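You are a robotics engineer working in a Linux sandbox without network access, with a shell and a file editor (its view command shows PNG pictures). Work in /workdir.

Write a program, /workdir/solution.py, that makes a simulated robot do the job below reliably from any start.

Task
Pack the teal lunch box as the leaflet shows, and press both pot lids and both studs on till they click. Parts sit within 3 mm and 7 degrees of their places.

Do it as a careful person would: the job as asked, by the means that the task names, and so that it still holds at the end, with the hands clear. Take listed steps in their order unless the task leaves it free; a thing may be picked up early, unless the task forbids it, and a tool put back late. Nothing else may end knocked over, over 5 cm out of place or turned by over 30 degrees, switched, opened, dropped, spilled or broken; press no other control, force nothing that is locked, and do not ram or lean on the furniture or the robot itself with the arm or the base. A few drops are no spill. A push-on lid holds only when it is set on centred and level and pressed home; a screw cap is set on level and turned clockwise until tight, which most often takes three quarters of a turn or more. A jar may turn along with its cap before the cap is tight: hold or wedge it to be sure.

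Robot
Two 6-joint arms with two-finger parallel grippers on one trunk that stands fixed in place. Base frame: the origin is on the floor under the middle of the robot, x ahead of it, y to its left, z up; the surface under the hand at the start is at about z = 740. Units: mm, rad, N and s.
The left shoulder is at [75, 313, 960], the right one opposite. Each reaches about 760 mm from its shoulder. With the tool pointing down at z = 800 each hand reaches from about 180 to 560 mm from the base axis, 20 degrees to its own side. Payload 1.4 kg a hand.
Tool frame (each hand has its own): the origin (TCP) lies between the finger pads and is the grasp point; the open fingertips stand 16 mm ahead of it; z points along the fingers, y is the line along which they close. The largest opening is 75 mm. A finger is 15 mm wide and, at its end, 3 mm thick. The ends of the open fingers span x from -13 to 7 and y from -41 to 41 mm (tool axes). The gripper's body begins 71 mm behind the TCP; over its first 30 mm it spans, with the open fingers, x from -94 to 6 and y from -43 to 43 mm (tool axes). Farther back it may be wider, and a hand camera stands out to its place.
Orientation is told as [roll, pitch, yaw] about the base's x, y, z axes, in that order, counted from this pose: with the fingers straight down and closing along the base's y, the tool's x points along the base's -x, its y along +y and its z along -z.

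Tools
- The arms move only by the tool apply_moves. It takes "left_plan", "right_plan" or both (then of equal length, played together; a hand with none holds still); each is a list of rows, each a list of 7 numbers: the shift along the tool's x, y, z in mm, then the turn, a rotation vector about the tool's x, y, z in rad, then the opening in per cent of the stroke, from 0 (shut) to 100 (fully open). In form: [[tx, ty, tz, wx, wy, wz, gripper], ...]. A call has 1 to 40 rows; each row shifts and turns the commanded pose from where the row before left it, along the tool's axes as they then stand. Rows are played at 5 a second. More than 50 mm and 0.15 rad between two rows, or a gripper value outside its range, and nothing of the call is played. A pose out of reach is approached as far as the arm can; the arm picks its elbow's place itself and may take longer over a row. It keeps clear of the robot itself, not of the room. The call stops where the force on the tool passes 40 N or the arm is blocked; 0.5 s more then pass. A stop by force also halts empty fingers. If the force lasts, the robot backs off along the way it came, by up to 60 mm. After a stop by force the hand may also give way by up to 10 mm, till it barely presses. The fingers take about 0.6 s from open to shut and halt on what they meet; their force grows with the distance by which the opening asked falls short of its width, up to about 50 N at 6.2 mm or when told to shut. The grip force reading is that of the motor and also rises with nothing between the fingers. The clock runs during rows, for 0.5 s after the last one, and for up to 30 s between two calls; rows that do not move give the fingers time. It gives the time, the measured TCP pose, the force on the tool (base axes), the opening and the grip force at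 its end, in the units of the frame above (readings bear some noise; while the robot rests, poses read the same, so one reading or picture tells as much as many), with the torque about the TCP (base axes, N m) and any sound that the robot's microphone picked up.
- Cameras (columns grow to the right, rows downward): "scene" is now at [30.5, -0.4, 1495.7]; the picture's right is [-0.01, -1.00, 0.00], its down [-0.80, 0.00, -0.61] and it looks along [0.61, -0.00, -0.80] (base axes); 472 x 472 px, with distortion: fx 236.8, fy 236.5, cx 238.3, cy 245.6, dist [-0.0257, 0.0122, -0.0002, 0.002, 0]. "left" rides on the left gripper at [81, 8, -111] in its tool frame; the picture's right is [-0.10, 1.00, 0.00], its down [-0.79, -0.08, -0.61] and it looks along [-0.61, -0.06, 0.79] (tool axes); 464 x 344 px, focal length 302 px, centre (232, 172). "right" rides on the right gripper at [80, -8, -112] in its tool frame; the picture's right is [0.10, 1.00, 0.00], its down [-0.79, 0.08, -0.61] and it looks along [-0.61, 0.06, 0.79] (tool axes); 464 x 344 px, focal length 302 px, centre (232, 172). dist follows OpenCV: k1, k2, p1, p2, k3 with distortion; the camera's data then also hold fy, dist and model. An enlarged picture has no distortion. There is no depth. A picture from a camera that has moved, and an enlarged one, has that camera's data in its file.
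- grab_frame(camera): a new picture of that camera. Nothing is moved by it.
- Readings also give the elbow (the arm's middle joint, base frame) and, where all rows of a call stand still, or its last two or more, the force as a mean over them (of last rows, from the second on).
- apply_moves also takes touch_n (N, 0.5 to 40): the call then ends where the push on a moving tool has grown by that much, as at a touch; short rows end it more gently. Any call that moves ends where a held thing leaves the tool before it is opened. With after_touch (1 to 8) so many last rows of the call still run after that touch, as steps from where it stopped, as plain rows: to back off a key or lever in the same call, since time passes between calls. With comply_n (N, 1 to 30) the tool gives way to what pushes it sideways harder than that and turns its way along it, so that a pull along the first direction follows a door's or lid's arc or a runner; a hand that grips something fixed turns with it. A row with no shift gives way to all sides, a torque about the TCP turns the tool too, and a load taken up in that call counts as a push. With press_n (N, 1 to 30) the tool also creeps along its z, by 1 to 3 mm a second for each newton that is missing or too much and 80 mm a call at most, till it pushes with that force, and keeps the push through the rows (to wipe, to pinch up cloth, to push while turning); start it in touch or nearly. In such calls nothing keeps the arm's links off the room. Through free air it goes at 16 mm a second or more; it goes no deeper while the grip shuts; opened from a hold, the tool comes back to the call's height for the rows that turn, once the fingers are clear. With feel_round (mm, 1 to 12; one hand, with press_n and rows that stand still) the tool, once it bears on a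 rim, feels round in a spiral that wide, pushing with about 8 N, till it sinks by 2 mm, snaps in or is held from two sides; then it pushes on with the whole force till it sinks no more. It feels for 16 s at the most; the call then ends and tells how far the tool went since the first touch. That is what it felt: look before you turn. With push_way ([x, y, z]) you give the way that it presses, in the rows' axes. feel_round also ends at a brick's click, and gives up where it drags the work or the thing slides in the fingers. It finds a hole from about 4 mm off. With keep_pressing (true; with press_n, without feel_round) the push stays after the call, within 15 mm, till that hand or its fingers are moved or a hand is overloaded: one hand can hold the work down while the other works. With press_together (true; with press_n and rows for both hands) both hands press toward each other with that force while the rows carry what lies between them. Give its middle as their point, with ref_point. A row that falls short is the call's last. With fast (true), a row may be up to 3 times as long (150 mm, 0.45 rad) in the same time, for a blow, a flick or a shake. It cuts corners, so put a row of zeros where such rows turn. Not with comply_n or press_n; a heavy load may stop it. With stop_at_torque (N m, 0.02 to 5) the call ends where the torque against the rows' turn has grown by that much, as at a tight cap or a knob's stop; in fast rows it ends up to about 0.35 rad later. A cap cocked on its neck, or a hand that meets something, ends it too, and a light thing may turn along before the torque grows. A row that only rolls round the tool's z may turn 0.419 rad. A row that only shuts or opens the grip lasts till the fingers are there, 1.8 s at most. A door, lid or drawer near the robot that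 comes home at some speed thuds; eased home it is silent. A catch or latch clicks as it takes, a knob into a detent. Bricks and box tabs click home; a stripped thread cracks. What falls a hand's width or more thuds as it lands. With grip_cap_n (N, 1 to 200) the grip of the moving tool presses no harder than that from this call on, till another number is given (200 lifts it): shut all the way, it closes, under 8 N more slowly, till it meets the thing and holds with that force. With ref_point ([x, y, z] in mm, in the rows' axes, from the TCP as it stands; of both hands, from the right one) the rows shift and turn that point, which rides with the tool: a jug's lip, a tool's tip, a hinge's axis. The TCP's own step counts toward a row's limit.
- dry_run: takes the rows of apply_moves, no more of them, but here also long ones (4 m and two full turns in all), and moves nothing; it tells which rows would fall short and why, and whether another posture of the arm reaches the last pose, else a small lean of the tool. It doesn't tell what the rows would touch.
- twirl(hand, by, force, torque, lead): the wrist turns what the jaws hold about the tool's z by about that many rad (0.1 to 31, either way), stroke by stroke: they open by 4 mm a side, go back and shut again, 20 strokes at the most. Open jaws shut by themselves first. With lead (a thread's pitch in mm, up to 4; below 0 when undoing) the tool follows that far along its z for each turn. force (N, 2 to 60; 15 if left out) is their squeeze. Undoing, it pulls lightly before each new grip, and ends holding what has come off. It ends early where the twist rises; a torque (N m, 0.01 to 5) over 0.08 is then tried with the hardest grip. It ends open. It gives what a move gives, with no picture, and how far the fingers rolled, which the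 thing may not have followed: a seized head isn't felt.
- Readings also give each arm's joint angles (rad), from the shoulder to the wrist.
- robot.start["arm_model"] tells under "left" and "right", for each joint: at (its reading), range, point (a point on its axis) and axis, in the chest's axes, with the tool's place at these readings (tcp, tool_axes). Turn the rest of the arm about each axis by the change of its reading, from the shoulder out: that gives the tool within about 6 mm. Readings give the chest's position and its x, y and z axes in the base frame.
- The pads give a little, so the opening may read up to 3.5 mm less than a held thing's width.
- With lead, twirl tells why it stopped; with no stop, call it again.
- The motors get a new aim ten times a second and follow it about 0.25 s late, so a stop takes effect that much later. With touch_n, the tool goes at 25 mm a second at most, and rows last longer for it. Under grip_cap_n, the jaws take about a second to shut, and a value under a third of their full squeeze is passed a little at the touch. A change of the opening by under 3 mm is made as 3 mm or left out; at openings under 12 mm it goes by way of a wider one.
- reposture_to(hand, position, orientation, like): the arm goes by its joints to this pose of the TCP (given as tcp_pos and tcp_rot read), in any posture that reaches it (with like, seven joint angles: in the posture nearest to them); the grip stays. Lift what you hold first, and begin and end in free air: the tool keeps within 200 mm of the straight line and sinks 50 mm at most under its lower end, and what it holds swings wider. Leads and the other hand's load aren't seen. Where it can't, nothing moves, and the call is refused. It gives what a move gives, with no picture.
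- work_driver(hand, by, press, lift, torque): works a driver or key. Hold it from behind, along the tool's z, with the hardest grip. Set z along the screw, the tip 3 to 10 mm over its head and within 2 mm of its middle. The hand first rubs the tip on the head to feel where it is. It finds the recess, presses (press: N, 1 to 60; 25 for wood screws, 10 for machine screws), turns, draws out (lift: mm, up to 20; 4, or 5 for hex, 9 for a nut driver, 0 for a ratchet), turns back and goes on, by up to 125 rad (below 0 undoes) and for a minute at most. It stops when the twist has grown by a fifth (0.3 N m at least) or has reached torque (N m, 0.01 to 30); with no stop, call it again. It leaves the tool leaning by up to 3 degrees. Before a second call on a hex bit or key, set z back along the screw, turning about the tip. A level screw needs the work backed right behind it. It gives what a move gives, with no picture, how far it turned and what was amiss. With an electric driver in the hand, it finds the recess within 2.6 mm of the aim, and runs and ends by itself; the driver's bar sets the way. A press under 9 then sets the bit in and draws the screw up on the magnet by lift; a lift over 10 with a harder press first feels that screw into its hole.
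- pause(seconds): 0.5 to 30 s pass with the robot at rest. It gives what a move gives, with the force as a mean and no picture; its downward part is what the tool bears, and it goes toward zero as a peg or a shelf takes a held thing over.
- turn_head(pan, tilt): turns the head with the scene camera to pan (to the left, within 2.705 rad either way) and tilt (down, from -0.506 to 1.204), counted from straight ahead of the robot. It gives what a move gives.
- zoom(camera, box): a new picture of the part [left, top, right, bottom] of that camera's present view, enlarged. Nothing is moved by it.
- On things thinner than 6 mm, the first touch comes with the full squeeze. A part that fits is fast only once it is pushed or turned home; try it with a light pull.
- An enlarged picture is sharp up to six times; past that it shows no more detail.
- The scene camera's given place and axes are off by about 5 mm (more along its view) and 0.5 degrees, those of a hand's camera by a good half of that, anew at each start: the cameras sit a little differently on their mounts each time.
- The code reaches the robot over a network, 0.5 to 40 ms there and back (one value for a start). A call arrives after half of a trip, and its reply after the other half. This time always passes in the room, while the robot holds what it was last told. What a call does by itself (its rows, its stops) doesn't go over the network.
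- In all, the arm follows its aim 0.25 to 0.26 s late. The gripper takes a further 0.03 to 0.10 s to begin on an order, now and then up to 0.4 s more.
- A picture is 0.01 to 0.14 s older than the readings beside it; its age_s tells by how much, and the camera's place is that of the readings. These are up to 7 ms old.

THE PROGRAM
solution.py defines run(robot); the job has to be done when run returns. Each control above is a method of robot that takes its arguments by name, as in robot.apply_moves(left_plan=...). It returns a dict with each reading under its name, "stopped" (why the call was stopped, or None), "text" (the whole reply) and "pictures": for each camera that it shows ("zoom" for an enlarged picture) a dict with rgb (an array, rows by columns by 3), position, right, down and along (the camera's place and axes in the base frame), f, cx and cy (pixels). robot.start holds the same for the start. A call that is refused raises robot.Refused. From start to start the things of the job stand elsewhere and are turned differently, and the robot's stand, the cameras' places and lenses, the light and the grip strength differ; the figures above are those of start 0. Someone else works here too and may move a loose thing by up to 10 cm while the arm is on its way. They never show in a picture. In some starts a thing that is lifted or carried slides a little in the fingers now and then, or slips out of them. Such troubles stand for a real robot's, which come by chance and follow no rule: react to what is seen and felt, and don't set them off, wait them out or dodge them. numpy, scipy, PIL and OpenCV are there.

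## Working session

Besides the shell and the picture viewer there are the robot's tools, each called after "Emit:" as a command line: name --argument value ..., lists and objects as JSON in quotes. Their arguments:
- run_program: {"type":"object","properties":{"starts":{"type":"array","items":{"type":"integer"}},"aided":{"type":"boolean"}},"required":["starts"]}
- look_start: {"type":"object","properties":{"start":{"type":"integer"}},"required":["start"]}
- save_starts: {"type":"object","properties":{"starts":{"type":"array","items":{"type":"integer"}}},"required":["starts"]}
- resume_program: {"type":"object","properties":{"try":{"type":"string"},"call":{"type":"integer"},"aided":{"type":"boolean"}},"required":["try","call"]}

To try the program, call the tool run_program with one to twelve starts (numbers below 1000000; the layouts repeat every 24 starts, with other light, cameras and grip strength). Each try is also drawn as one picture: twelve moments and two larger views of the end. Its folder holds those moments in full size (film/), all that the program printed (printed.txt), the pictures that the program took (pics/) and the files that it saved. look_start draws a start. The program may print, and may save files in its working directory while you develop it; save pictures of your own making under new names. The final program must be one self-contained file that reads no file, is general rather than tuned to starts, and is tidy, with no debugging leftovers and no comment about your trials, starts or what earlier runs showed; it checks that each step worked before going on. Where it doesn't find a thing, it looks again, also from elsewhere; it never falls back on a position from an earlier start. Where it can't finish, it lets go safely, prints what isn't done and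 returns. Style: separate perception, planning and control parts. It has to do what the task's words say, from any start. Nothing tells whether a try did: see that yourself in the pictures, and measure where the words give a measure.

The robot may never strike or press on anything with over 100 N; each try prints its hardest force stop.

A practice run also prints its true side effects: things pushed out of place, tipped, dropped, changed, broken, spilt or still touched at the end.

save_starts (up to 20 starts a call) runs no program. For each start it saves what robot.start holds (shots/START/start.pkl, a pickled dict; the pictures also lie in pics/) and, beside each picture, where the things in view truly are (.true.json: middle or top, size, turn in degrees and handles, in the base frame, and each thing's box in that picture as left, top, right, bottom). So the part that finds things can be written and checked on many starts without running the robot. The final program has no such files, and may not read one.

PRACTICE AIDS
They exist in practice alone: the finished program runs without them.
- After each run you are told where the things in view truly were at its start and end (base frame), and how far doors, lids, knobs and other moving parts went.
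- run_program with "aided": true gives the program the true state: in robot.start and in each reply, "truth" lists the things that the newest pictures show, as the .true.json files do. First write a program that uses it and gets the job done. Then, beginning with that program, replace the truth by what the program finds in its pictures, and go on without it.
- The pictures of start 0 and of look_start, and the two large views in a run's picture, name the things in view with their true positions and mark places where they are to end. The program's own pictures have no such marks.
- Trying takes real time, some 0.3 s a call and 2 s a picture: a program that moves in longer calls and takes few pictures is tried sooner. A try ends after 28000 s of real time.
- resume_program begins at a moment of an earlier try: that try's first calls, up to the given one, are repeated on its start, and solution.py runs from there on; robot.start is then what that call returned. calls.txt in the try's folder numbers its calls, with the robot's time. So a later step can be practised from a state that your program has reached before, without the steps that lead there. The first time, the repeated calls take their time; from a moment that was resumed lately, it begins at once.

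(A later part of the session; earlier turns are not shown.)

```bash
cd /workdir; wc -c src/*; cat dev/tail.py
```

```text
   411 src/_head.py
  4923 src/a_geom.py
  3681 src/b_kin.py
 13399 src/c_parts.py
 20550 src/d_vision.py
 24957 src/e_world.py
  9856 src/f_eyes.py
 26270 src/g_plan.py
  6839 src/h_arm.py
 18947 src/i_job.py
129833 total


# ---- development only ----
import pickle, time, base64, traceback, re, zlib
np.set_printoptions(precision=1, suppress=True, linewidth=200)
TRACE, CALLS, LOOKS, CHECKS = [], [], {}, {}
JOB = None
SLIP, SLIPS = [None], {}
def say(*a): TRACE.append(' '.join(map(str, a)))
def short(t):
    same = [u for u in JOB.world.things if u.kind.name == t.kind.name]
    return ''.join(w[:3] for w in t.kind.name.split()) + (str(same.index(t)) if len(same) > 1 else '')
class Spy:
    def __init__(s, robot, n=0): s.robot, s.n, s.start, s.Refused, s.t, s.truth = robot, n, robot.start, robot.Refused, 0, None
    def __getattr__(s, name):
        def call(**kw):
            r = None
            if name == 'apply_moves' and SLIP[0] is not None:
                h = 'left' if 'left_plan' in kw else 'right'; arm = JOB.arms[h]; rows = kw[h + '_plan']
                if arm.load is not None and rows[0][6] == 0:
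                    if SLIP[0] < len(rows):
                        k = SLIP[0]; SLIP[0] = None; wide = min(100, (arm.load.width + 7) / .75)
                        s.robot.apply_moves(**{h + '_plan': rows[:k] + [x[:6] + [wide] for x in rows[k:k + 3]]})
                        r = s.robot.apply_moves(**{h + '_plan': [[0] * 7] * 2}); r['stopped'] = 'TEST: the held thing left the tool'
                    else: SLIP[0] -= len(rows)
            r = r or getattr(s.robot, name)(**kw); s.n += 1
            d = {k: v for k, v in r.items() if k != 'pictures'}
            d.update(call=name, kw=kw, n=s.n, pictures={c: {k: v for k, v in p.items() if k != 'rgb'} for c, p in r.get('pictures', {}).items()})
            if r.get('pictures'): s.truth = r.get('truth')
            CALLS.append(d); s.t = r.get('time', s.t)
            if name == 'apply_moves':
                h = 'left' if 'left_plan' in kw else 'right'; o = {k: v for k, v in kw.items() if not k.endswith('_plan') and k != 'push_way'}
                extra = [l for l in r['text'].split('\n') if l.strip() and not re.match(r'(time|left|right|chest|head pan|.*stops so far)', l) and l != r['stopped']]
                if o or extra or r['stopped']: say(f'   #{s.n} {r["time"]}s', o, 'w', r[h + '_gripper_width'], 'g', r[h + '_grasp_force'], 'F', r[h + '_ft_force'], 'STOP ' + r['stopped'] if r['stopped'] else '', ' | '.join(extra)[:420])
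            return r
        return call
def snapshot(j):
    T = j.world.things
    return pickle.loads(pickle.dumps(dict(things=[{k: v for k, v in vars(t).items() if k != 'kind'} for t in T],
        mounts={h: {k: v for k, v in vars(a.mount).items() if k != 'kinematics'} for h, a in j.arms.items()},
        arms={h: {**{k: v for k, v in vars(a).items() if k not in ('robot', 'mount', 'load', 'watch')}, 'load': None if a.load is None else T.index(a.load)} for h, a in j.arms.items()},
        over=None if j.eyes.overview is None else (j.eyes.overview.rgb.shape, j.eyes.overview.focal, j.eyes.overview.centre, j.eyes.overview.pose), leeway=list(j.leeway.values()),
        unclear=[T.index(t) for t in j.eyes.unclear], head=vars(j.eyes.head), tints=j.eyes.tints, done={LEAFLET.index(s): T.index(t) for s, t in j.done.items() if t in T},
        start={**{k: v for k, v in j.robot.start.items() if k.endswith(('_tcp_pos', '_tcp_rot', '_width'))}, 'pictures': {c: {k: v for k, v in p.items() if k != 'rgb'} for c, p in j.robot.start['pictures'].items()}})))
def restore(robot, S):
    global JOB
    S = pickle.loads(pickle.dumps(S)); robot.start = {**S['start'], 'left_ft_force': [0, 0, 0], 'right_ft_force': [0, 0, 0]}; JOB = j = Job(robot); T = j.world.things
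    for t, d in zip(T, S['things']): vars(t).update(d)
    for h, a in j.arms.items():
        vars(a.mount).update(S['mounts'][h]); vars(a).update(S['arms'][h]); a.load = None if a.load is None else T[a.load]
    vars(j.eyes.head).update(S['head']); j.eyes.tints = S['tints']; j.done = {LEAFLET[s]: T[t] for s, t in S['done'].items()}
    if S.get('over'): j.eyes.overview = View(np.zeros(S['over'][0], np.uint8), *S['over'][1:])
    j.leeway.update(zip(LEAFLET, S.get('leeway', [])))
    for t, d in zip(T, S['things']):
        if 'handled' not in d: t.handled = t.spot is not None
    j.eyes.unclear = {T[k] for k in S.get('unclear', [])}; j.world.assemble()
    return j
def wrap(cls, name):
    def deco(f):
        old = getattr(cls, name); setattr(cls, name, lambda self, *a, **k: f(old, self, *a, **k))
    return deco
def deg(d): return np.r_[d[:3], np.degrees(d[3:])]
@wrap(World, 'follow')
def _(old, w, view, mount, things):
    before = {t: t.pose for t in things}; c = mount.camera(mount.state); fits = old(w, view, mount, things)
    TRACE[-1] += ' cam%.1f/%.1f ' % gap(view.pose, c) + ' '.join(f'{short(t)}:{f.quality * 100:.0f}' + (f'n{f.count}' if f.quality < .5 else '') + ('d%.0f' % gap(t.pose, before[t])[0] if gap(t.pose, before[t])[0] > 1.5 else '') for t, f in fits.items() if f.count >= 10)
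    return fits
@wrap(Eyes, 'follow_load')
def _(old, e, view, tool, thing, w):
    g = thing.grip; FITS.clear(); r = old(e, view, tool, thing, w); TRACE[-1] += f' held[{r} {"/".join(FITS)} {deg(difference(thing.grip, g))}]'; return r
FITS = []; _best = best_fit
def best_fit(*a): f = _best(*a); FITS.append('%.0f' % (f.quality * 100)); return f
@wrap(Eyes, 'look')
def _(old, e, arm, *a, **k):
    n = e.robot.n + 1; LOOKS[n] = dict(state=snapshot(JOB), hand=arm.hand, k={x: getattr(y, 'hand', y) for x, y in k.items()}); say(f'  look#{n} {arm.hand[0]}'); t = time.process_time(); i = len(TRACE) - 1
    r = old(e, arm, *a, **k); LOOKS[n]['after'] = snapshot(JOB)
    if time.process_time() - t > 1: TRACE[i] += ' (%.1fs)' % (time.process_time() - t)
    if arm.load is not None: TRACE[i] += error(arm.load, arm.pose @ arm.load.grip)
    return r
NAMES = {'teal lunch box': 'lunch box', 'ham sandwich': 'sandwich', 'cheese block': 'cheese', 'cucumber chunk': 'cucumber', 'clear lunch box lid': 'clear lid', 'press stud': 'stud'}
BOXTRUE = [None]
def middle(t, T): c = (BOX if t is JOB.world.box else t.kind).corners; return apply(T, (c.min(0) + c.max(0)) / 2)
def error(t, T):
    """estimate minus truth, both from the box's middle, in the base's axes"""
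    truth = getattr(JOB.robot, 'truth', None)
    if not isinstance(truth, list) or T is None or JOB.world.box.pose is None: return ''
    box = [u for u in truth if u['name'] == 'teal lunch box']; BOXTRUE[0] = box[0] if box else BOXTRUE[0]
    same = [u for u in truth if NAMES.get(u['name'], u['name']) == t.kind.name]
    if not same or BOXTRUE[0] is None: return ''
    rel = middle(t, T) - middle(JOB.world.box, JOB.world.box.pose); u = min(same, key=lambda u: np.linalg.norm(rel - np.array(u['centre']) + BOXTRUE[0]['centre']))
    return f' ERR{rel - np.array(u["centre"]) + BOXTRUE[0]["centre"]} tilt {slant(T):.0f}/{u["tilt"]}'
@wrap(Eyes, 'inspect')
def _(old, e, thing):
    n = e.robot.n + 1; LOOKS[n] = dict(state=snapshot(JOB), hand='scene', thing=e.world.things.index(thing)); say(f'  inspect#{n}'); r = old(e, thing); TRACE[-1] += error(thing, thing.pose); return r
@wrap(Job, 'review')
def _(old, j):
    say('== review'); r = old(j)
    for t in j.world.known():
        if t.kind.soft: s = min((s for s in LEAFLET if s.kind is t.kind), key=lambda s: gap(j.goal(s), t.pose)[0]); TRACE[-1] += f' | {short(t)} {(inverse(j.goal(s)) @ t.pose)[:2, 3]}'
    return r
@wrap(Eyes, 'survey')
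def _(old, e):
    n = e.robot.n + 1; LOOKS[n] = dict(state=snapshot(JOB), hand='scene'); say(f'  survey#{n}'); t = time.process_time(); r = old(e); LOOKS[n]['after'] = snapshot(JOB)
    say('   lost:', [short(t) for t in e.world.lost()], '%.1fs' % (time.process_time() - t)); return r
@wrap(Search, 'find')
def _(old, w, things):
    lost = [t for t in things if t.pose is None]; old(w, things)
    if 0 < len(lost) < 4: say('   search', [(short(t), None if t.pose is None else t.pose[:3, 3].round()) for t in lost])
@wrap(Job, 'carry')
def _(old, j, seat):
    SLIP[0] = SLIPS.pop(LEAFLET.index(seat), None); CHECKS[j.robot.n] = snapshot(j); say(f'== {LEAFLET.index(seat)} {seat} @{j.robot.n} t={j.robot.t}'); save(); return old(j, seat)
@wrap(Job, 'take')
def _(old, j, arm, thing, leg):
    say(f'  take {short(thing)} {arm.hand} at {thing.pose[:3, 3].round()} w{leg.width:.0f} lean{np.degrees(np.arccos(-(thing.pose @ leg.grasp)[2, 2])):.0f} skew{leg.skew}/{leg.swing} cost{leg.cost:.1f}', '' if leg.direct else 'VIA')
    return old(j, arm, thing, leg)
@wrap(Job, 'tow')
def _(old, j, thing):
    say('  TOW', short(thing), thing.pose[:3, 3].round()); n = len(CALLS); r = old(j, thing)
    if not r: return r
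    say('   ', [(np.round(c[h + '_tcp_pos']), np.round(c[h + '_ft_force'])) for c in CALLS[n:] if c['call'] == 'apply_moves' for h in HANDS if h + '_plan' in c['kw']][-7:])
    say('  TOWED', None if thing.pose is None else (thing.pose[:3, 3].round(), thing.pose[:3, 0].round(1))); return r
@wrap(Job, 'put_in')
def _(old, j, arm, seat, turned):
    thing = arm.load; r = old(j, arm, seat, turned)
    if r and thing.pose is not None: G = thing.kind.likest(j.goal(seat), thing.pose); B = inverse(j.world.box.pose); say('  sits', j.sits(thing, seat), deg(difference(B @ thing.pose, B @ G)))
    return r
@wrap(Job, 'recover')
def _(old, j):
    loads = [a.load for a in j.arms.values() if a.load is not None]; old(j)
    for t in loads:
        true = [(u['centre'], u['tilt']) for u in (j.robot.truth or []) if NAMES.get(u['name'], u['name']) == t.kind.name]
        say('  RECOVERED', short(t), 'held' if t.grip is not None else None if t.pose is None else f'{t.pose[:3, 3].round()} {slant(t.pose):.0f}{error(t, t.pose)}', true if t.pose is None else '')
@wrap(Eyes, 'reconsider')
def _(old, e, t):
    r = old(e, t)
    if r: say('  RECONSIDERED', short(t), t.pose[2, :3].round(1), error(t, t.pose))
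    return r
@wrap(Job, 'scout')
def _(old, j, things):
    if any(t.pose is None for t in things): say('  SCOUT', [short(t) for t in things if t.pose is None])
    return old(j, things)
@wrap(Trouble, '__init__')
def _(old, t, *a): say('  TROUBLE', *a); old(t, *a)
@wrap(Arm, 'settle')
def _(old, a, T, tol, **k):
    n = a.robot.n; r = old(a, T, tol, **k)
    if a.robot.n - n > 2 or a.miss(T) > tol: say(f'   settle x{a.robot.n - n} miss {a.miss(T):.1f}/{tol}')
    return r
@wrap(Arm, 'press')
def _(old, a, T):
    say('   press'); a.watch = T; r = old(a, T); a.watch = None; TRACE[-1] += f' -> {r}'; return r
@wrap(Job, 'insert')
def _(old, j, a, target, seat, *p):
    say('   insert'); a.watch = lambda: target(seat.snap)
    try: r = old(j, a, target, seat, *p)
    finally: a.watch = None
    TRACE[-1] += f' -> {r}'; return r
@wrap(Job, 'in_groove')
def _(old, j, a, target):
    r = old(j, a, target); TRACE[-1] += f' GROOVE {a.miss(target(), 0):.1f}'; return r
@wrap(Job, 'place')
def _(old, j, a, target):
    say('   place'); i = len(TRACE) - 1; r = old(j, a, target)
    say(f'   -> {r} lag', a.lag(target()).mean(0)); return r
@wrap(Arm, 'lower')
def _(old, a, *p):
    r = old(a, *p); TRACE[-1] += '' if r else ' X'; return r
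@wrap(Planner, 'change_of_grip')
def _(old, p, *a):
    r = old(p, *a); say('  stopover', None if r[0] is None else r[0][:3, 3].round(), '' if r[1] is None else f'HANDOVER w{r[1].width:.0f} cost{r[1].cost:.1f}'); return r
@wrap(Arm, 'move')
def _(old, a, *p, **k):
    r = old(a, *p, **k); T = getattr(a, 'watch', None)
    if T is not None:
        T = T() if callable(T) else T
        if TRACE[-1].startswith('  look'): say('   insert')
        P = a.lowest(T).mean(0); d = apply(a.pose, P) - apply(T, P)
        TRACE[-1] += ' %.0f>%.1f(%.1f,%.1f)F%.0f' % (a.height(T) + (a.aim - a.reading)[2, 3], a.height(T), d[0], d[1], r[a.hand + '_ft_force'][2])
    return r
def save():
    open('trace.txt', 'w').write('\n'.join(TRACE) + '\n'); pickle.dump(dict(calls=CALLS, looks=LOOKS, checks=CHECKS), open('log.pkl', 'wb'))
@wrap(Job, 'prepare')
def _(old, j):
    r = old(j)
    if r and EXTRA == 1:
        arm = j.use('left'); T = shift(680, j.world.box.pose[1, 3] + 25, 905) @ spin(EY, -66) @ pose(DOWN); j.travel(arm, T); arm.move([T]); j.robot.grab_frame(camera='left')
        for v in (20, 70, 120):
            for u in (90, 160, 230, 300): j.robot.zoom(camera='left', box=[u, v, u + 78, v + 58])
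    return r
def run(robot):
    global JOB
    spy = Spy(robot, RESUME[0] if RESUME else 0)
    if DROPS:
        rng = np.random.default_rng(int(abs(robot.start['pictures']['scene']['position'][0]) * 1000)); seats = [k for k in (ONLY or range(16)) if k < UPTO]
        SLIPS.update({int(k): int(rng.integers(3, 19)) for k in rng.permutation(seats)[:DROPS]}); say('drops', SLIPS)
    try:
        if RESUME: job = restore(spy, pickle.loads(zlib.decompress(base64.b64decode(RESUME[1]))))
        else: JOB = job = Job(spy)
        if EXTRA == 2: job.eyes.face_table(); job.clear(); LOOKS[spy.n + 1] = dict(state=snapshot(JOB), hand='scene'); job.eyes.enlarged(block((140, 780), (-620, 720), (TABLE, TABLE + 50)), 3.75); return
        if RESUME: job.prepare = lambda: True
        unpack = job.world.unpack; job.world.unpack = lambda t: unpack(t) if t in job.world.things else None
        if UPTO < 14 or ONLY or RESUME and len(job.done) > 13: job.review = lambda: True
        job.done.update({s: Thing(s.kind) for k, s in enumerate(LEAFLET) if s not in job.done and (k >= UPTO or ONLY and k not in ONLY)})
        old = job.persist; job.ATTEMPTS = 9; failed = []
        def persist(step, *a):
            if a and a[0] in failed: job.done[a[0]] = Thing(a[0].kind, packed=a[0].pose)
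            r = old(step, *a)
            if not r and a and len(failed) < 3: say('GIVE UP', a[0]); failed.append(a[0]); print('GAVE UP', a[0]); old(job.retire); job.done[a[0]] = Thing(a[0].kind, packed=a[0].pose); return True
            return r
        job.persist = persist
        if not job.do(): say('END NOT DONE'); print('Not done:', [str(s) for s in LEAFLET if s not in job.done])
    except Exception as e:
        say('END', traceback.format_exc()[-900:]); print('Not done:', repr(e))
    finally:
        say('time', spy.t, 'cpu', round(time.process_time())); save()
```

```bash
cd /workdir; cat src/i_job.py
```

```text
# ----------------------------------------------------------------------------------------------
# Control: the job, step by step
# ----------------------------------------------------------------------------------------------

class Job:
    ATTEMPTS = 12  # for any one step
    ASIDES = np.array([(0, 0, 0), (0.7, 0.9, 0), (-0.7, -0.9, 0), (-0.9, 0.6, 0.6), (0.9, -0.6, -0.6),
                       (0, 1.8, 0), (0, -1.8, 0)])  # mm along a load's x and y, and degrees about the upright

    def __init__(self, robot):
        self.robot, self.world = robot, World()
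        self.arms = {hand: Arm(robot, hand) for hand in HANDS}
        self.eyes = Eyes(robot, self.world)
        self.planner = Planner(self.world, {hand: arm.mount for hand, arm in self.arms.items()})
        self.done = {}  # seat: the thing that is in it
        self.leeway = dict.fromkeys(LEAFLET, 1.8)  # mm, for a part that nothing guides; it grows with each try

    def do(self):
        """Tells whether all seats were filled; either way the hands end empty and clear."""
        finished = (self.persist(self.prepare) and all(self.persist(self.fill, seat) for seat in CONTENTS)
                    and self.persist(self.review) and all(self.persist(self.fill, seat) for seat in LEAFLET))
        self.persist(self.retire)
        return finished

    def persist(self, step, *arguments):
        """Repeat a step till it tells that it has worked."""
        troubled = False
        for _ in range(self.ATTEMPTS):
            try:
                if troubled:
                    self.recover()
                troubled = False
                if step(*arguments):
                    return True
            except Trouble as trouble:
                print(f"Trying again: {trouble}")
                troubled = True
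        return False

    def recover(self):
        """Get both hands clear of all things, and empty unless they are seen to hold their load; then look anew."""
        for arm in self.arms.values():
            if arm.load is None and not arm.opening:
                arm.open(arm.width + 10)
            self.rise(arm)
            if arm.load is not None and (arm.dropped or arm.width < min(3.0, arm.load.width - 4)):
                arm.load.lose(arm.pose)
                arm.load = None
            if arm.load is not None and arm.load not in self.eyes.look(arm):
                self.put_aside(arm)
        self.survey()

    def retire(self):
        for arm in self.arms.values():
            if arm.load is not None:
                self.put_aside(arm)
        self.clear()
        return True

    # Getting about

    def travel(self, arm, goal):
        """Bring the hand above a pose, clear of all things."""
        if arm.load is None:
            arm.opening = STROKE
        arm.move(*self.planner.route(arm.hand, arm.pose, goal, arm.load), rest=1)

    def rise(self, arm):
        arm.move(self.planner.route(arm.hand, arm.pose, arm.pose, arm.load)[0], stride=18)

    def clear(self, but=None):
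        for arm in self.arms.values():
            if arm is not but and gap(arm.pose, arm.park)[0] > 60:
                self.travel(arm, arm.park)

    def use(self, hand):
        self.clear(but=self.arms[hand])
        return self.arms[hand]

    def use_nearer(self, point):
        return self.use("left" if point[1] > 0 else "right")

    # Looking

    def prepare(self):
        """Find the things, and learn the arms' errors from the box. Tells whether that stood still meanwhile."""
        box = self.world.box
        self.world.forget()
        for arm in self.arms.values():
            arm.mount.forget()
        self.eyes.face_table()
        self.survey()
        before = box.pose
        if before is None or not all(self.calibrate(self.use(hand)) for hand in reversed(HANDS)):
            return False
        self.survey()
        if box.pose is None or np.any(np.array(gap(box.pose, before)) > (6.0, 3.0)):
            return False
        self.scout(self.world.things)
        return True

    def calibrate(self, arm):
        """Tells whether the hand has seen the box from several sides."""
        views = (self.regard(arm, self.world.box.pose[:3, 3], 250, roll, gauge=True) for roll in (0.0, 1.2, -1.2))
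        return sum(self.world.box in seen for seen in views) >= 2

    def survey(self):
        self.clear()
        self.eyes.survey()

    def regard(self, arm, point, distance, roll=0.0, across=(0, 0, 0), gauge=False):
        """Look at a point with a hand's camera. Gives the known things that are seen."""
        viewpoint = self.planner.viewpoint(arm.hand, point, distance, roll, across)
        if viewpoint is None:
            return set()
        self.travel(arm, viewpoint)
        return self.eyes.look(arm, gauge)

    def scout(self, things):
        """Search the table with the hands' cameras while any of the things is lost."""
        spots = [thing.spot for thing in things if thing.pose is None and thing.spot is not None]
        for point in spots + self.planner.lookouts():
            if any(thing.pose is None for thing in things):
                self.regard(self.use_nearer(point), point, 280)
                Search(self.world, self.eyes.last).find(self.world.lost())

    def find(self, thing, hints):
        """Look for a thing that the last picture did not bear out: in that picture, then from elsewhere."""
        thing.lose(hints[0].pose)
        Search(self.world, self.eyes.last, hints=hints).find([thing])
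        if thing.pose is None:
            self.regard(self.use_nearer(thing.spot), thing.spot, 260)
            Search(self.world, self.eyes.last, hints=hints).find([thing])
        if thing.pose is not None:
            self.eyes.missed.discard(thing)

    def review(self):
        """Look at the loose food once more, and count it as not yet packed till it is found to sit right."""
        for seat in [seat for seat in self.done if not seat.entry]:
            self.world.unpack(self.done.pop(seat))
            self.allow(seat)
        self.clear()
        self.eyes.inspect(self.world.box)
        for thing in [thing for thing, fit in self.eyes.fits.items() if thing.kind.soft and fit.quality < 0.35]:
            self.find(thing, [Guess(thing.pose, LYING_LEVEL, 0.15)])
        return True

    def watch(self, arm, *things):
        """Look, and make sure that the load and those things are seen, and that nothing has gone from its place."""
        seen = self.eyes.look(arm)
        self.eyes.missed |= set(things) - seen - self.eyes.unclear
        if arm.load not in seen:
            raise Trouble(f"the {arm.load} is not seen in the fingers")
        if self.eyes.missed:
            raise Trouble(f"the {next(iter(self.eyes.missed))} is not where it was")

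    # Filling a seat

    def goal(self, seat):
        if self.world.box.pose is None:
            raise Trouble("the lunch box is not found")
        return self.world.box.pose @ (seat.pose if seat.base is None else self.done[seat.base].packed @ seat.pose)

    def fill(self, seat):
        """Bring a part one leg nearer to a seat. Tells whether one is in it."""
        if not self.filled(seat):
            self.carry(seat)
        return self.filled(seat)

    def filled(self, seat):
        for thing in self.world.loose(seat.kind):
            if seat not in self.done and (thing.clicked if seat.snap else self.sits(thing, seat)):
                thing.pose = thing.pose if self.sits(thing, seat) else self.goal(seat)
                self.world.pack(thing)
                self.done[seat], self.eyes.unclear, self.planner.failures = thing, set(), []
        return seat in self.done

    def sits(self, thing, seat):
        if thing.pose is None:
            return False
        distance, angle = gap(thing.pose, thing.kind.likest(self.goal(seat), thing.pose))
        return distance < (3.0 if seat.entry else self.leeway[seat]) and angle < 5.0

    def allow(self, seat):
        self.leeway[seat] = min(self.leeway[seat] + 0.2, 2.8)

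    def carry(self, seat):
        arm, direct = next((arm for arm in self.arms.values() if arm.load is not None), None), True
        if arm is None:
            thing, leg = self.choose(seat)
            if (leg is None or (leg.swing and self.planner.failures)) and self.tow(thing):
                return
            if leg is None:
                self.allow(seat)
                raise Trouble(f"the {thing} cannot be taken where it lies")
            arm, direct = self.use(leg.hand), leg.direct and not (seat.snap and abs(leg.skew) > 8)
            if not self.take(arm, thing, leg):
                return
        turned = self.planner.put_down(arm.hand, arm.load, self.goal(seat)) if direct else None
        if turned is None or not self.put_in(arm, seat, turned):
            spot, handover = self.planner.change_of_grip(arm.hand, arm.load, self.goal(seat))
            if handover is None:
                self.set_down(arm, spot)
            else:
                self.hand_over(arm, handover)

    def choose(self, seat):
        """The part that is best taken for a seat, and how."""
        free = self.world.loose(seat.kind)
        if self.eyes.missed or any(thing.pose is None for thing in free):
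            self.survey()
        if all(thing.pose is None for thing in free):
            self.scout(free[:1])
        legs = [(thing, self.planner.first_leg(thing, self.goal(seat))) for thing in free if thing.pose is not None]
        if not legs:
            raise Trouble(f"no {seat} is found")
        return min(legs, key=lambda item: np.inf if item[1] is None else item[1].cost)

    def tow(self, thing):
        """Draw a flat thing nearer, with the shut fingers on its top. Tells whether there was a way to."""
        for looked in (False, True):
            hand, poses = self.planner.towing(thing)
            if len(poses) < 3:
                return False
            self.travel(arm := self.use(hand), poses[0])
            if not looked:
                self.eyes.look(arm)
        arm.open(0.0)
        arm.settle(raised(poses[0], 10), 2.0)
        arm.move([raised(poses[0], -6)], stride=4, free=False)
        arm.move(raised(poses, -6), stride=8, free=False)
        arm.move([raised(poses[-1], 40)], stride=12)
        self.rise(arm)
        thing.handled = True
        thing.lose(poses[-1])
        self.survey()
        self.planner.failures = []
        return True

    def take(self, arm, thing, leg):
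        """Pick a thing up; but not if, from near by, it lies otherwise than was planned for."""
        planned = thing.pose
        self.travel(arm, leg.tool(planned))
        if thing not in self.eyes.look(arm) | self.eyes.unclear:
            self.planner.failures.append(leg.tool(planned))
            self.find(thing, [Guess(planned, LYING_LEVEL, 0.15)])
            if thing.pose is not None and max(gap(thing.pose, thing.kind.likest(planned, thing.pose))) < 6:
                self.eyes.unclear.add(thing)
            return False
        if self.eyes.missed or max(gap(thing.pose, planned)) > 10 or self.eyes.reconsider(thing):
            return False
        target = leg.tool(thing.pose)
        arm.opening = self.planner.opening(target, leg.width + leg.spare, thing, least=6)
        self.planner.failures.append(target)  # till it has worked
        thing.handled = True
        arm.settle(within_reach(arm.mount, raised(target, arm.height(target) - 8)), 2.0)
        self.seize(arm, thing, leg)
        up = (arm.pose @ thing.grip @ inverse(thing.pose))[:3, 2]
        arm.move([shift(*12 * up) @ arm.pose], stride=6)
        self.rise(arm)
        self.planner.failures.pop()
        self.watch(arm)
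        return True

    def seize(self, arm, thing, leg):
        """From just short of a thing, bring the fingers about it and shut them."""
        target = leg.tool(thing.pose)
        arm.move([target], stride=12)
        arm.settle(target, 1.5)
        if apply(thing.pose, thing.kind.corners)[:, 2].max() < self.world.ground(thing.pose[:3, 3]) + 6:
            arm.move([raised(target, -5)], stride=3, free=False)  # a plate lies so low that the tips must touch down
        lag = nudged(np.eye(4), difference(inverse(target) @ arm.pose, np.eye(4)) * (1, 0, 1, 0, 1, 0))
        arm.shut(thing.kind.squeeze)
        swing = leg.swing * np.clip((arm.width + 1.5 - leg.width) / (leg.spare + 1e-6), 0, 1)  # as much as is left
        grip = inverse(askew(thing.pose @ leg.grasp, 0, swing) @ lag) @ thing.pose
        if leg.skew:
            arm.move([tipped(thing, arm.pose, grip)], stride=4, free=False)
        if not leg.width - (15 if thing.kind.soft else 5.5) < arm.width < leg.width + 3 + leg.spare:
            raise Trouble(f"the fingers did not close on the {thing}")
        aslant = thing.kind is DIVIDER or slant(thing.pose) > 2 or leg.spare > 0
        thing.grip, thing.spread, thing.width, arm.load = grip, HELD + TURNED * aslant, leg.width, thing

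    def hand_over(self, giver, leg):
        """Pass the load to the other hand, in the air."""
        thing, taker = giver.load, self.arms[leg.hand]
        self.travel(giver, leg.offer)
        self.watch(giver)
        grip, taken_from = thing.grip, thing.pose
        self.travel(taker, giver.pose @ grip @ leg.grasp @ shift(0, 0, -BACK_OFF))
        thing.pose, thing.spread, thing.grip = giver.pose @ grip, OFFERED, None
        try:
            for distance in (55, 25):
                taker.settle(thing.pose @ leg.grasp @ shift(0, 0, -distance), 2.0)
                if thing not in self.eyes.look(taker, partner=giver):
                    raise Trouble(f"the {thing} is not seen by the hand that is to take it")
            taker.open(leg.width + PASSING + 2)
            self.seize(taker, thing, leg)
        finally:
            keeper, other = (giver, taker) if taker.load is None else (taker, giver)
            if keeper is giver:
                thing.grip, thing.spread = grip, HELD + TURNED
                self.planner.failed_handovers += 1
            thing.pose, other.load = taken_from, None
            other.open(max(other.opening, other.width + PASSING))
            other.move([other.pose @ shift(0, 0, -BACK_OFF)], stride=12)
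        self.clear(but=taker)
        self.watch(taker)

    def put_aside(self, arm):
        self.set_down(arm, self.planner.change_of_grip(arm.hand, arm.load, arm.load.pose)[0])

    def set_down(self, arm, spot):
        """Put the load on a free spot of the table; with none that suits it, as it comes."""
        spot = None if spot is None else self.planner.put_down(arm.hand, arm.load, spot)
        spot = self.planner.anyhow(arm.load) if spot is None else spot
        self.travel(arm, spot @ inverse(arm.load.grip))
        self.eyes.look(arm)
        target = spot @ inverse(arm.load.grip)
        arm.settle(raised(target, 8), 2.0)
        arm.move([raised(target, 0.5)], stride=4, free=False)
        self.let_go(arm, spot[2, 3])

    def put_in(self, arm, seat, turned):
        """Bring the load into its seat and let it go. Tells whether it went in."""
        thing, above = arm.load, seat.entry + 5 if seat.entry else 36

        def target(height=0.0):
            return raised(thing.kind.likest(self.goal(seat), turned) @ inverse(thing.grip), height)

        self.travel(arm, turned @ inverse(thing.grip))
        self.watch(arm, self.world.box)
        arm.settle(target(arm.height(target()) - 6), 2.0)
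        for scatter in (1.0, 1.5, 2.0):
            arm.move([target(above)], stride=12)
            self.watch(arm)
            arm.settle(target(above), 1.5)
            if self.insert(arm, target, seat, scatter) if seat.entry else self.place(arm, target):
                thing.clicked = seat.snap > 0 and arm.press(target())
                self.allow(seat)
                self.let_go(arm, self.goal(seat)[2, 3])
                return True
            thing.spread = HELD + TURNED
        self.planner.failures.append(target())
        self.rise(arm)
        return False

    def insert(self, arm, target, seat, scatter):
        """Lower a close-fitting load till it bears; where it lands on an edge, look and try a little aside."""
        thing, entry = arm.load, seat.entry - seat.snap

        def aside(x, y, yaw):
            middle = target(seat.snap) @ thing.grip
            return nudged(middle, np.r_[middle[:3, :2] @ (x, y), 0, 0, np.radians(yaw)]) @ inverse(thing.grip)

        for count, offset in enumerate(self.ASIDES * (scatter, scatter, 1)):
            level = arm.height(target(seat.snap))
            if level < entry - 9:  # jammed part way in
                break
            if count:
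                arm.hop(raised(aside(*offset), level + 4))
                thing.spread = thing.spread + TURNED
                self.watch(arm)
                if arm.miss(raised(aside(*offset), level), 0.0) > 1.1:
                    arm.hop(raised(aside(*offset), level + 4))
            if arm.lower(aside(*offset), level, entry):
                return thing.kind is not DIVIDER or self.in_groove(arm, target)
        return False

    def in_groove(self, arm, target):
        """Tells whether a held divider is in its groove, as it also goes down beside that."""
        arm.load.spread = arm.load.spread + TURNED
        self.eyes.look(arm)
        return arm.miss(target(), 0.0) < 3.0

    def place(self, arm, target):
        """Lower a load with room about it to its target, by sight. Tells whether it is down."""
        arm.move([target(1.5)], stride=8, free=False)
        if arm.height(target()) > 6.5:
            return False
        for tolerance in (0.8, 0.9, 1.0, 1.2, 1.5):
            self.eyes.look(arm, grip=False)
            if arm.miss(target(1.5), 0.2) < tolerance:
                break
            arm.hop(target(1.5), free=arm.height(target()) > 1.0)
        return True

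    def let_go(self, arm, level):
        """Open the fingers, rise, and see how the thing lies; its origin should be at that level."""
        thing = arm.load
        left_at = arm.pose @ thing.grip
        resting = raised(levelled(left_at), level - left_at[2, 3])
        thing.pose, thing.spread, thing.grip, arm.load = resting, LET_GO, None, None
        arm.open(self.planner.opening(arm.pose, thing.width, thing, least=4))
        self.rise(arm)
        if thing.kind is ICE_PACK:  # end on, as the head sees it, a raised end does not show
            seen = thing in self.regard(arm, resting[:3, 3], 230, across=resting[:3, 0])
        else:
            self.clear()
            seen = thing in self.eyes.inspect(thing)
        if not (thing.clicked or seen and (thing.kind.soft or self.eyes.fits[thing].quality > 0.68)):
            self.find(thing, [Guess(resting, LYING_LEVEL, 0.15), Guess(left_at, LYING_ANYHOW, 0.05)])


def run(robot):
    job = Job(robot)
    if not job.do():
        print("Not done:", ", ".join(str(seat) for seat in LEAFLET if seat not in job.done))
```

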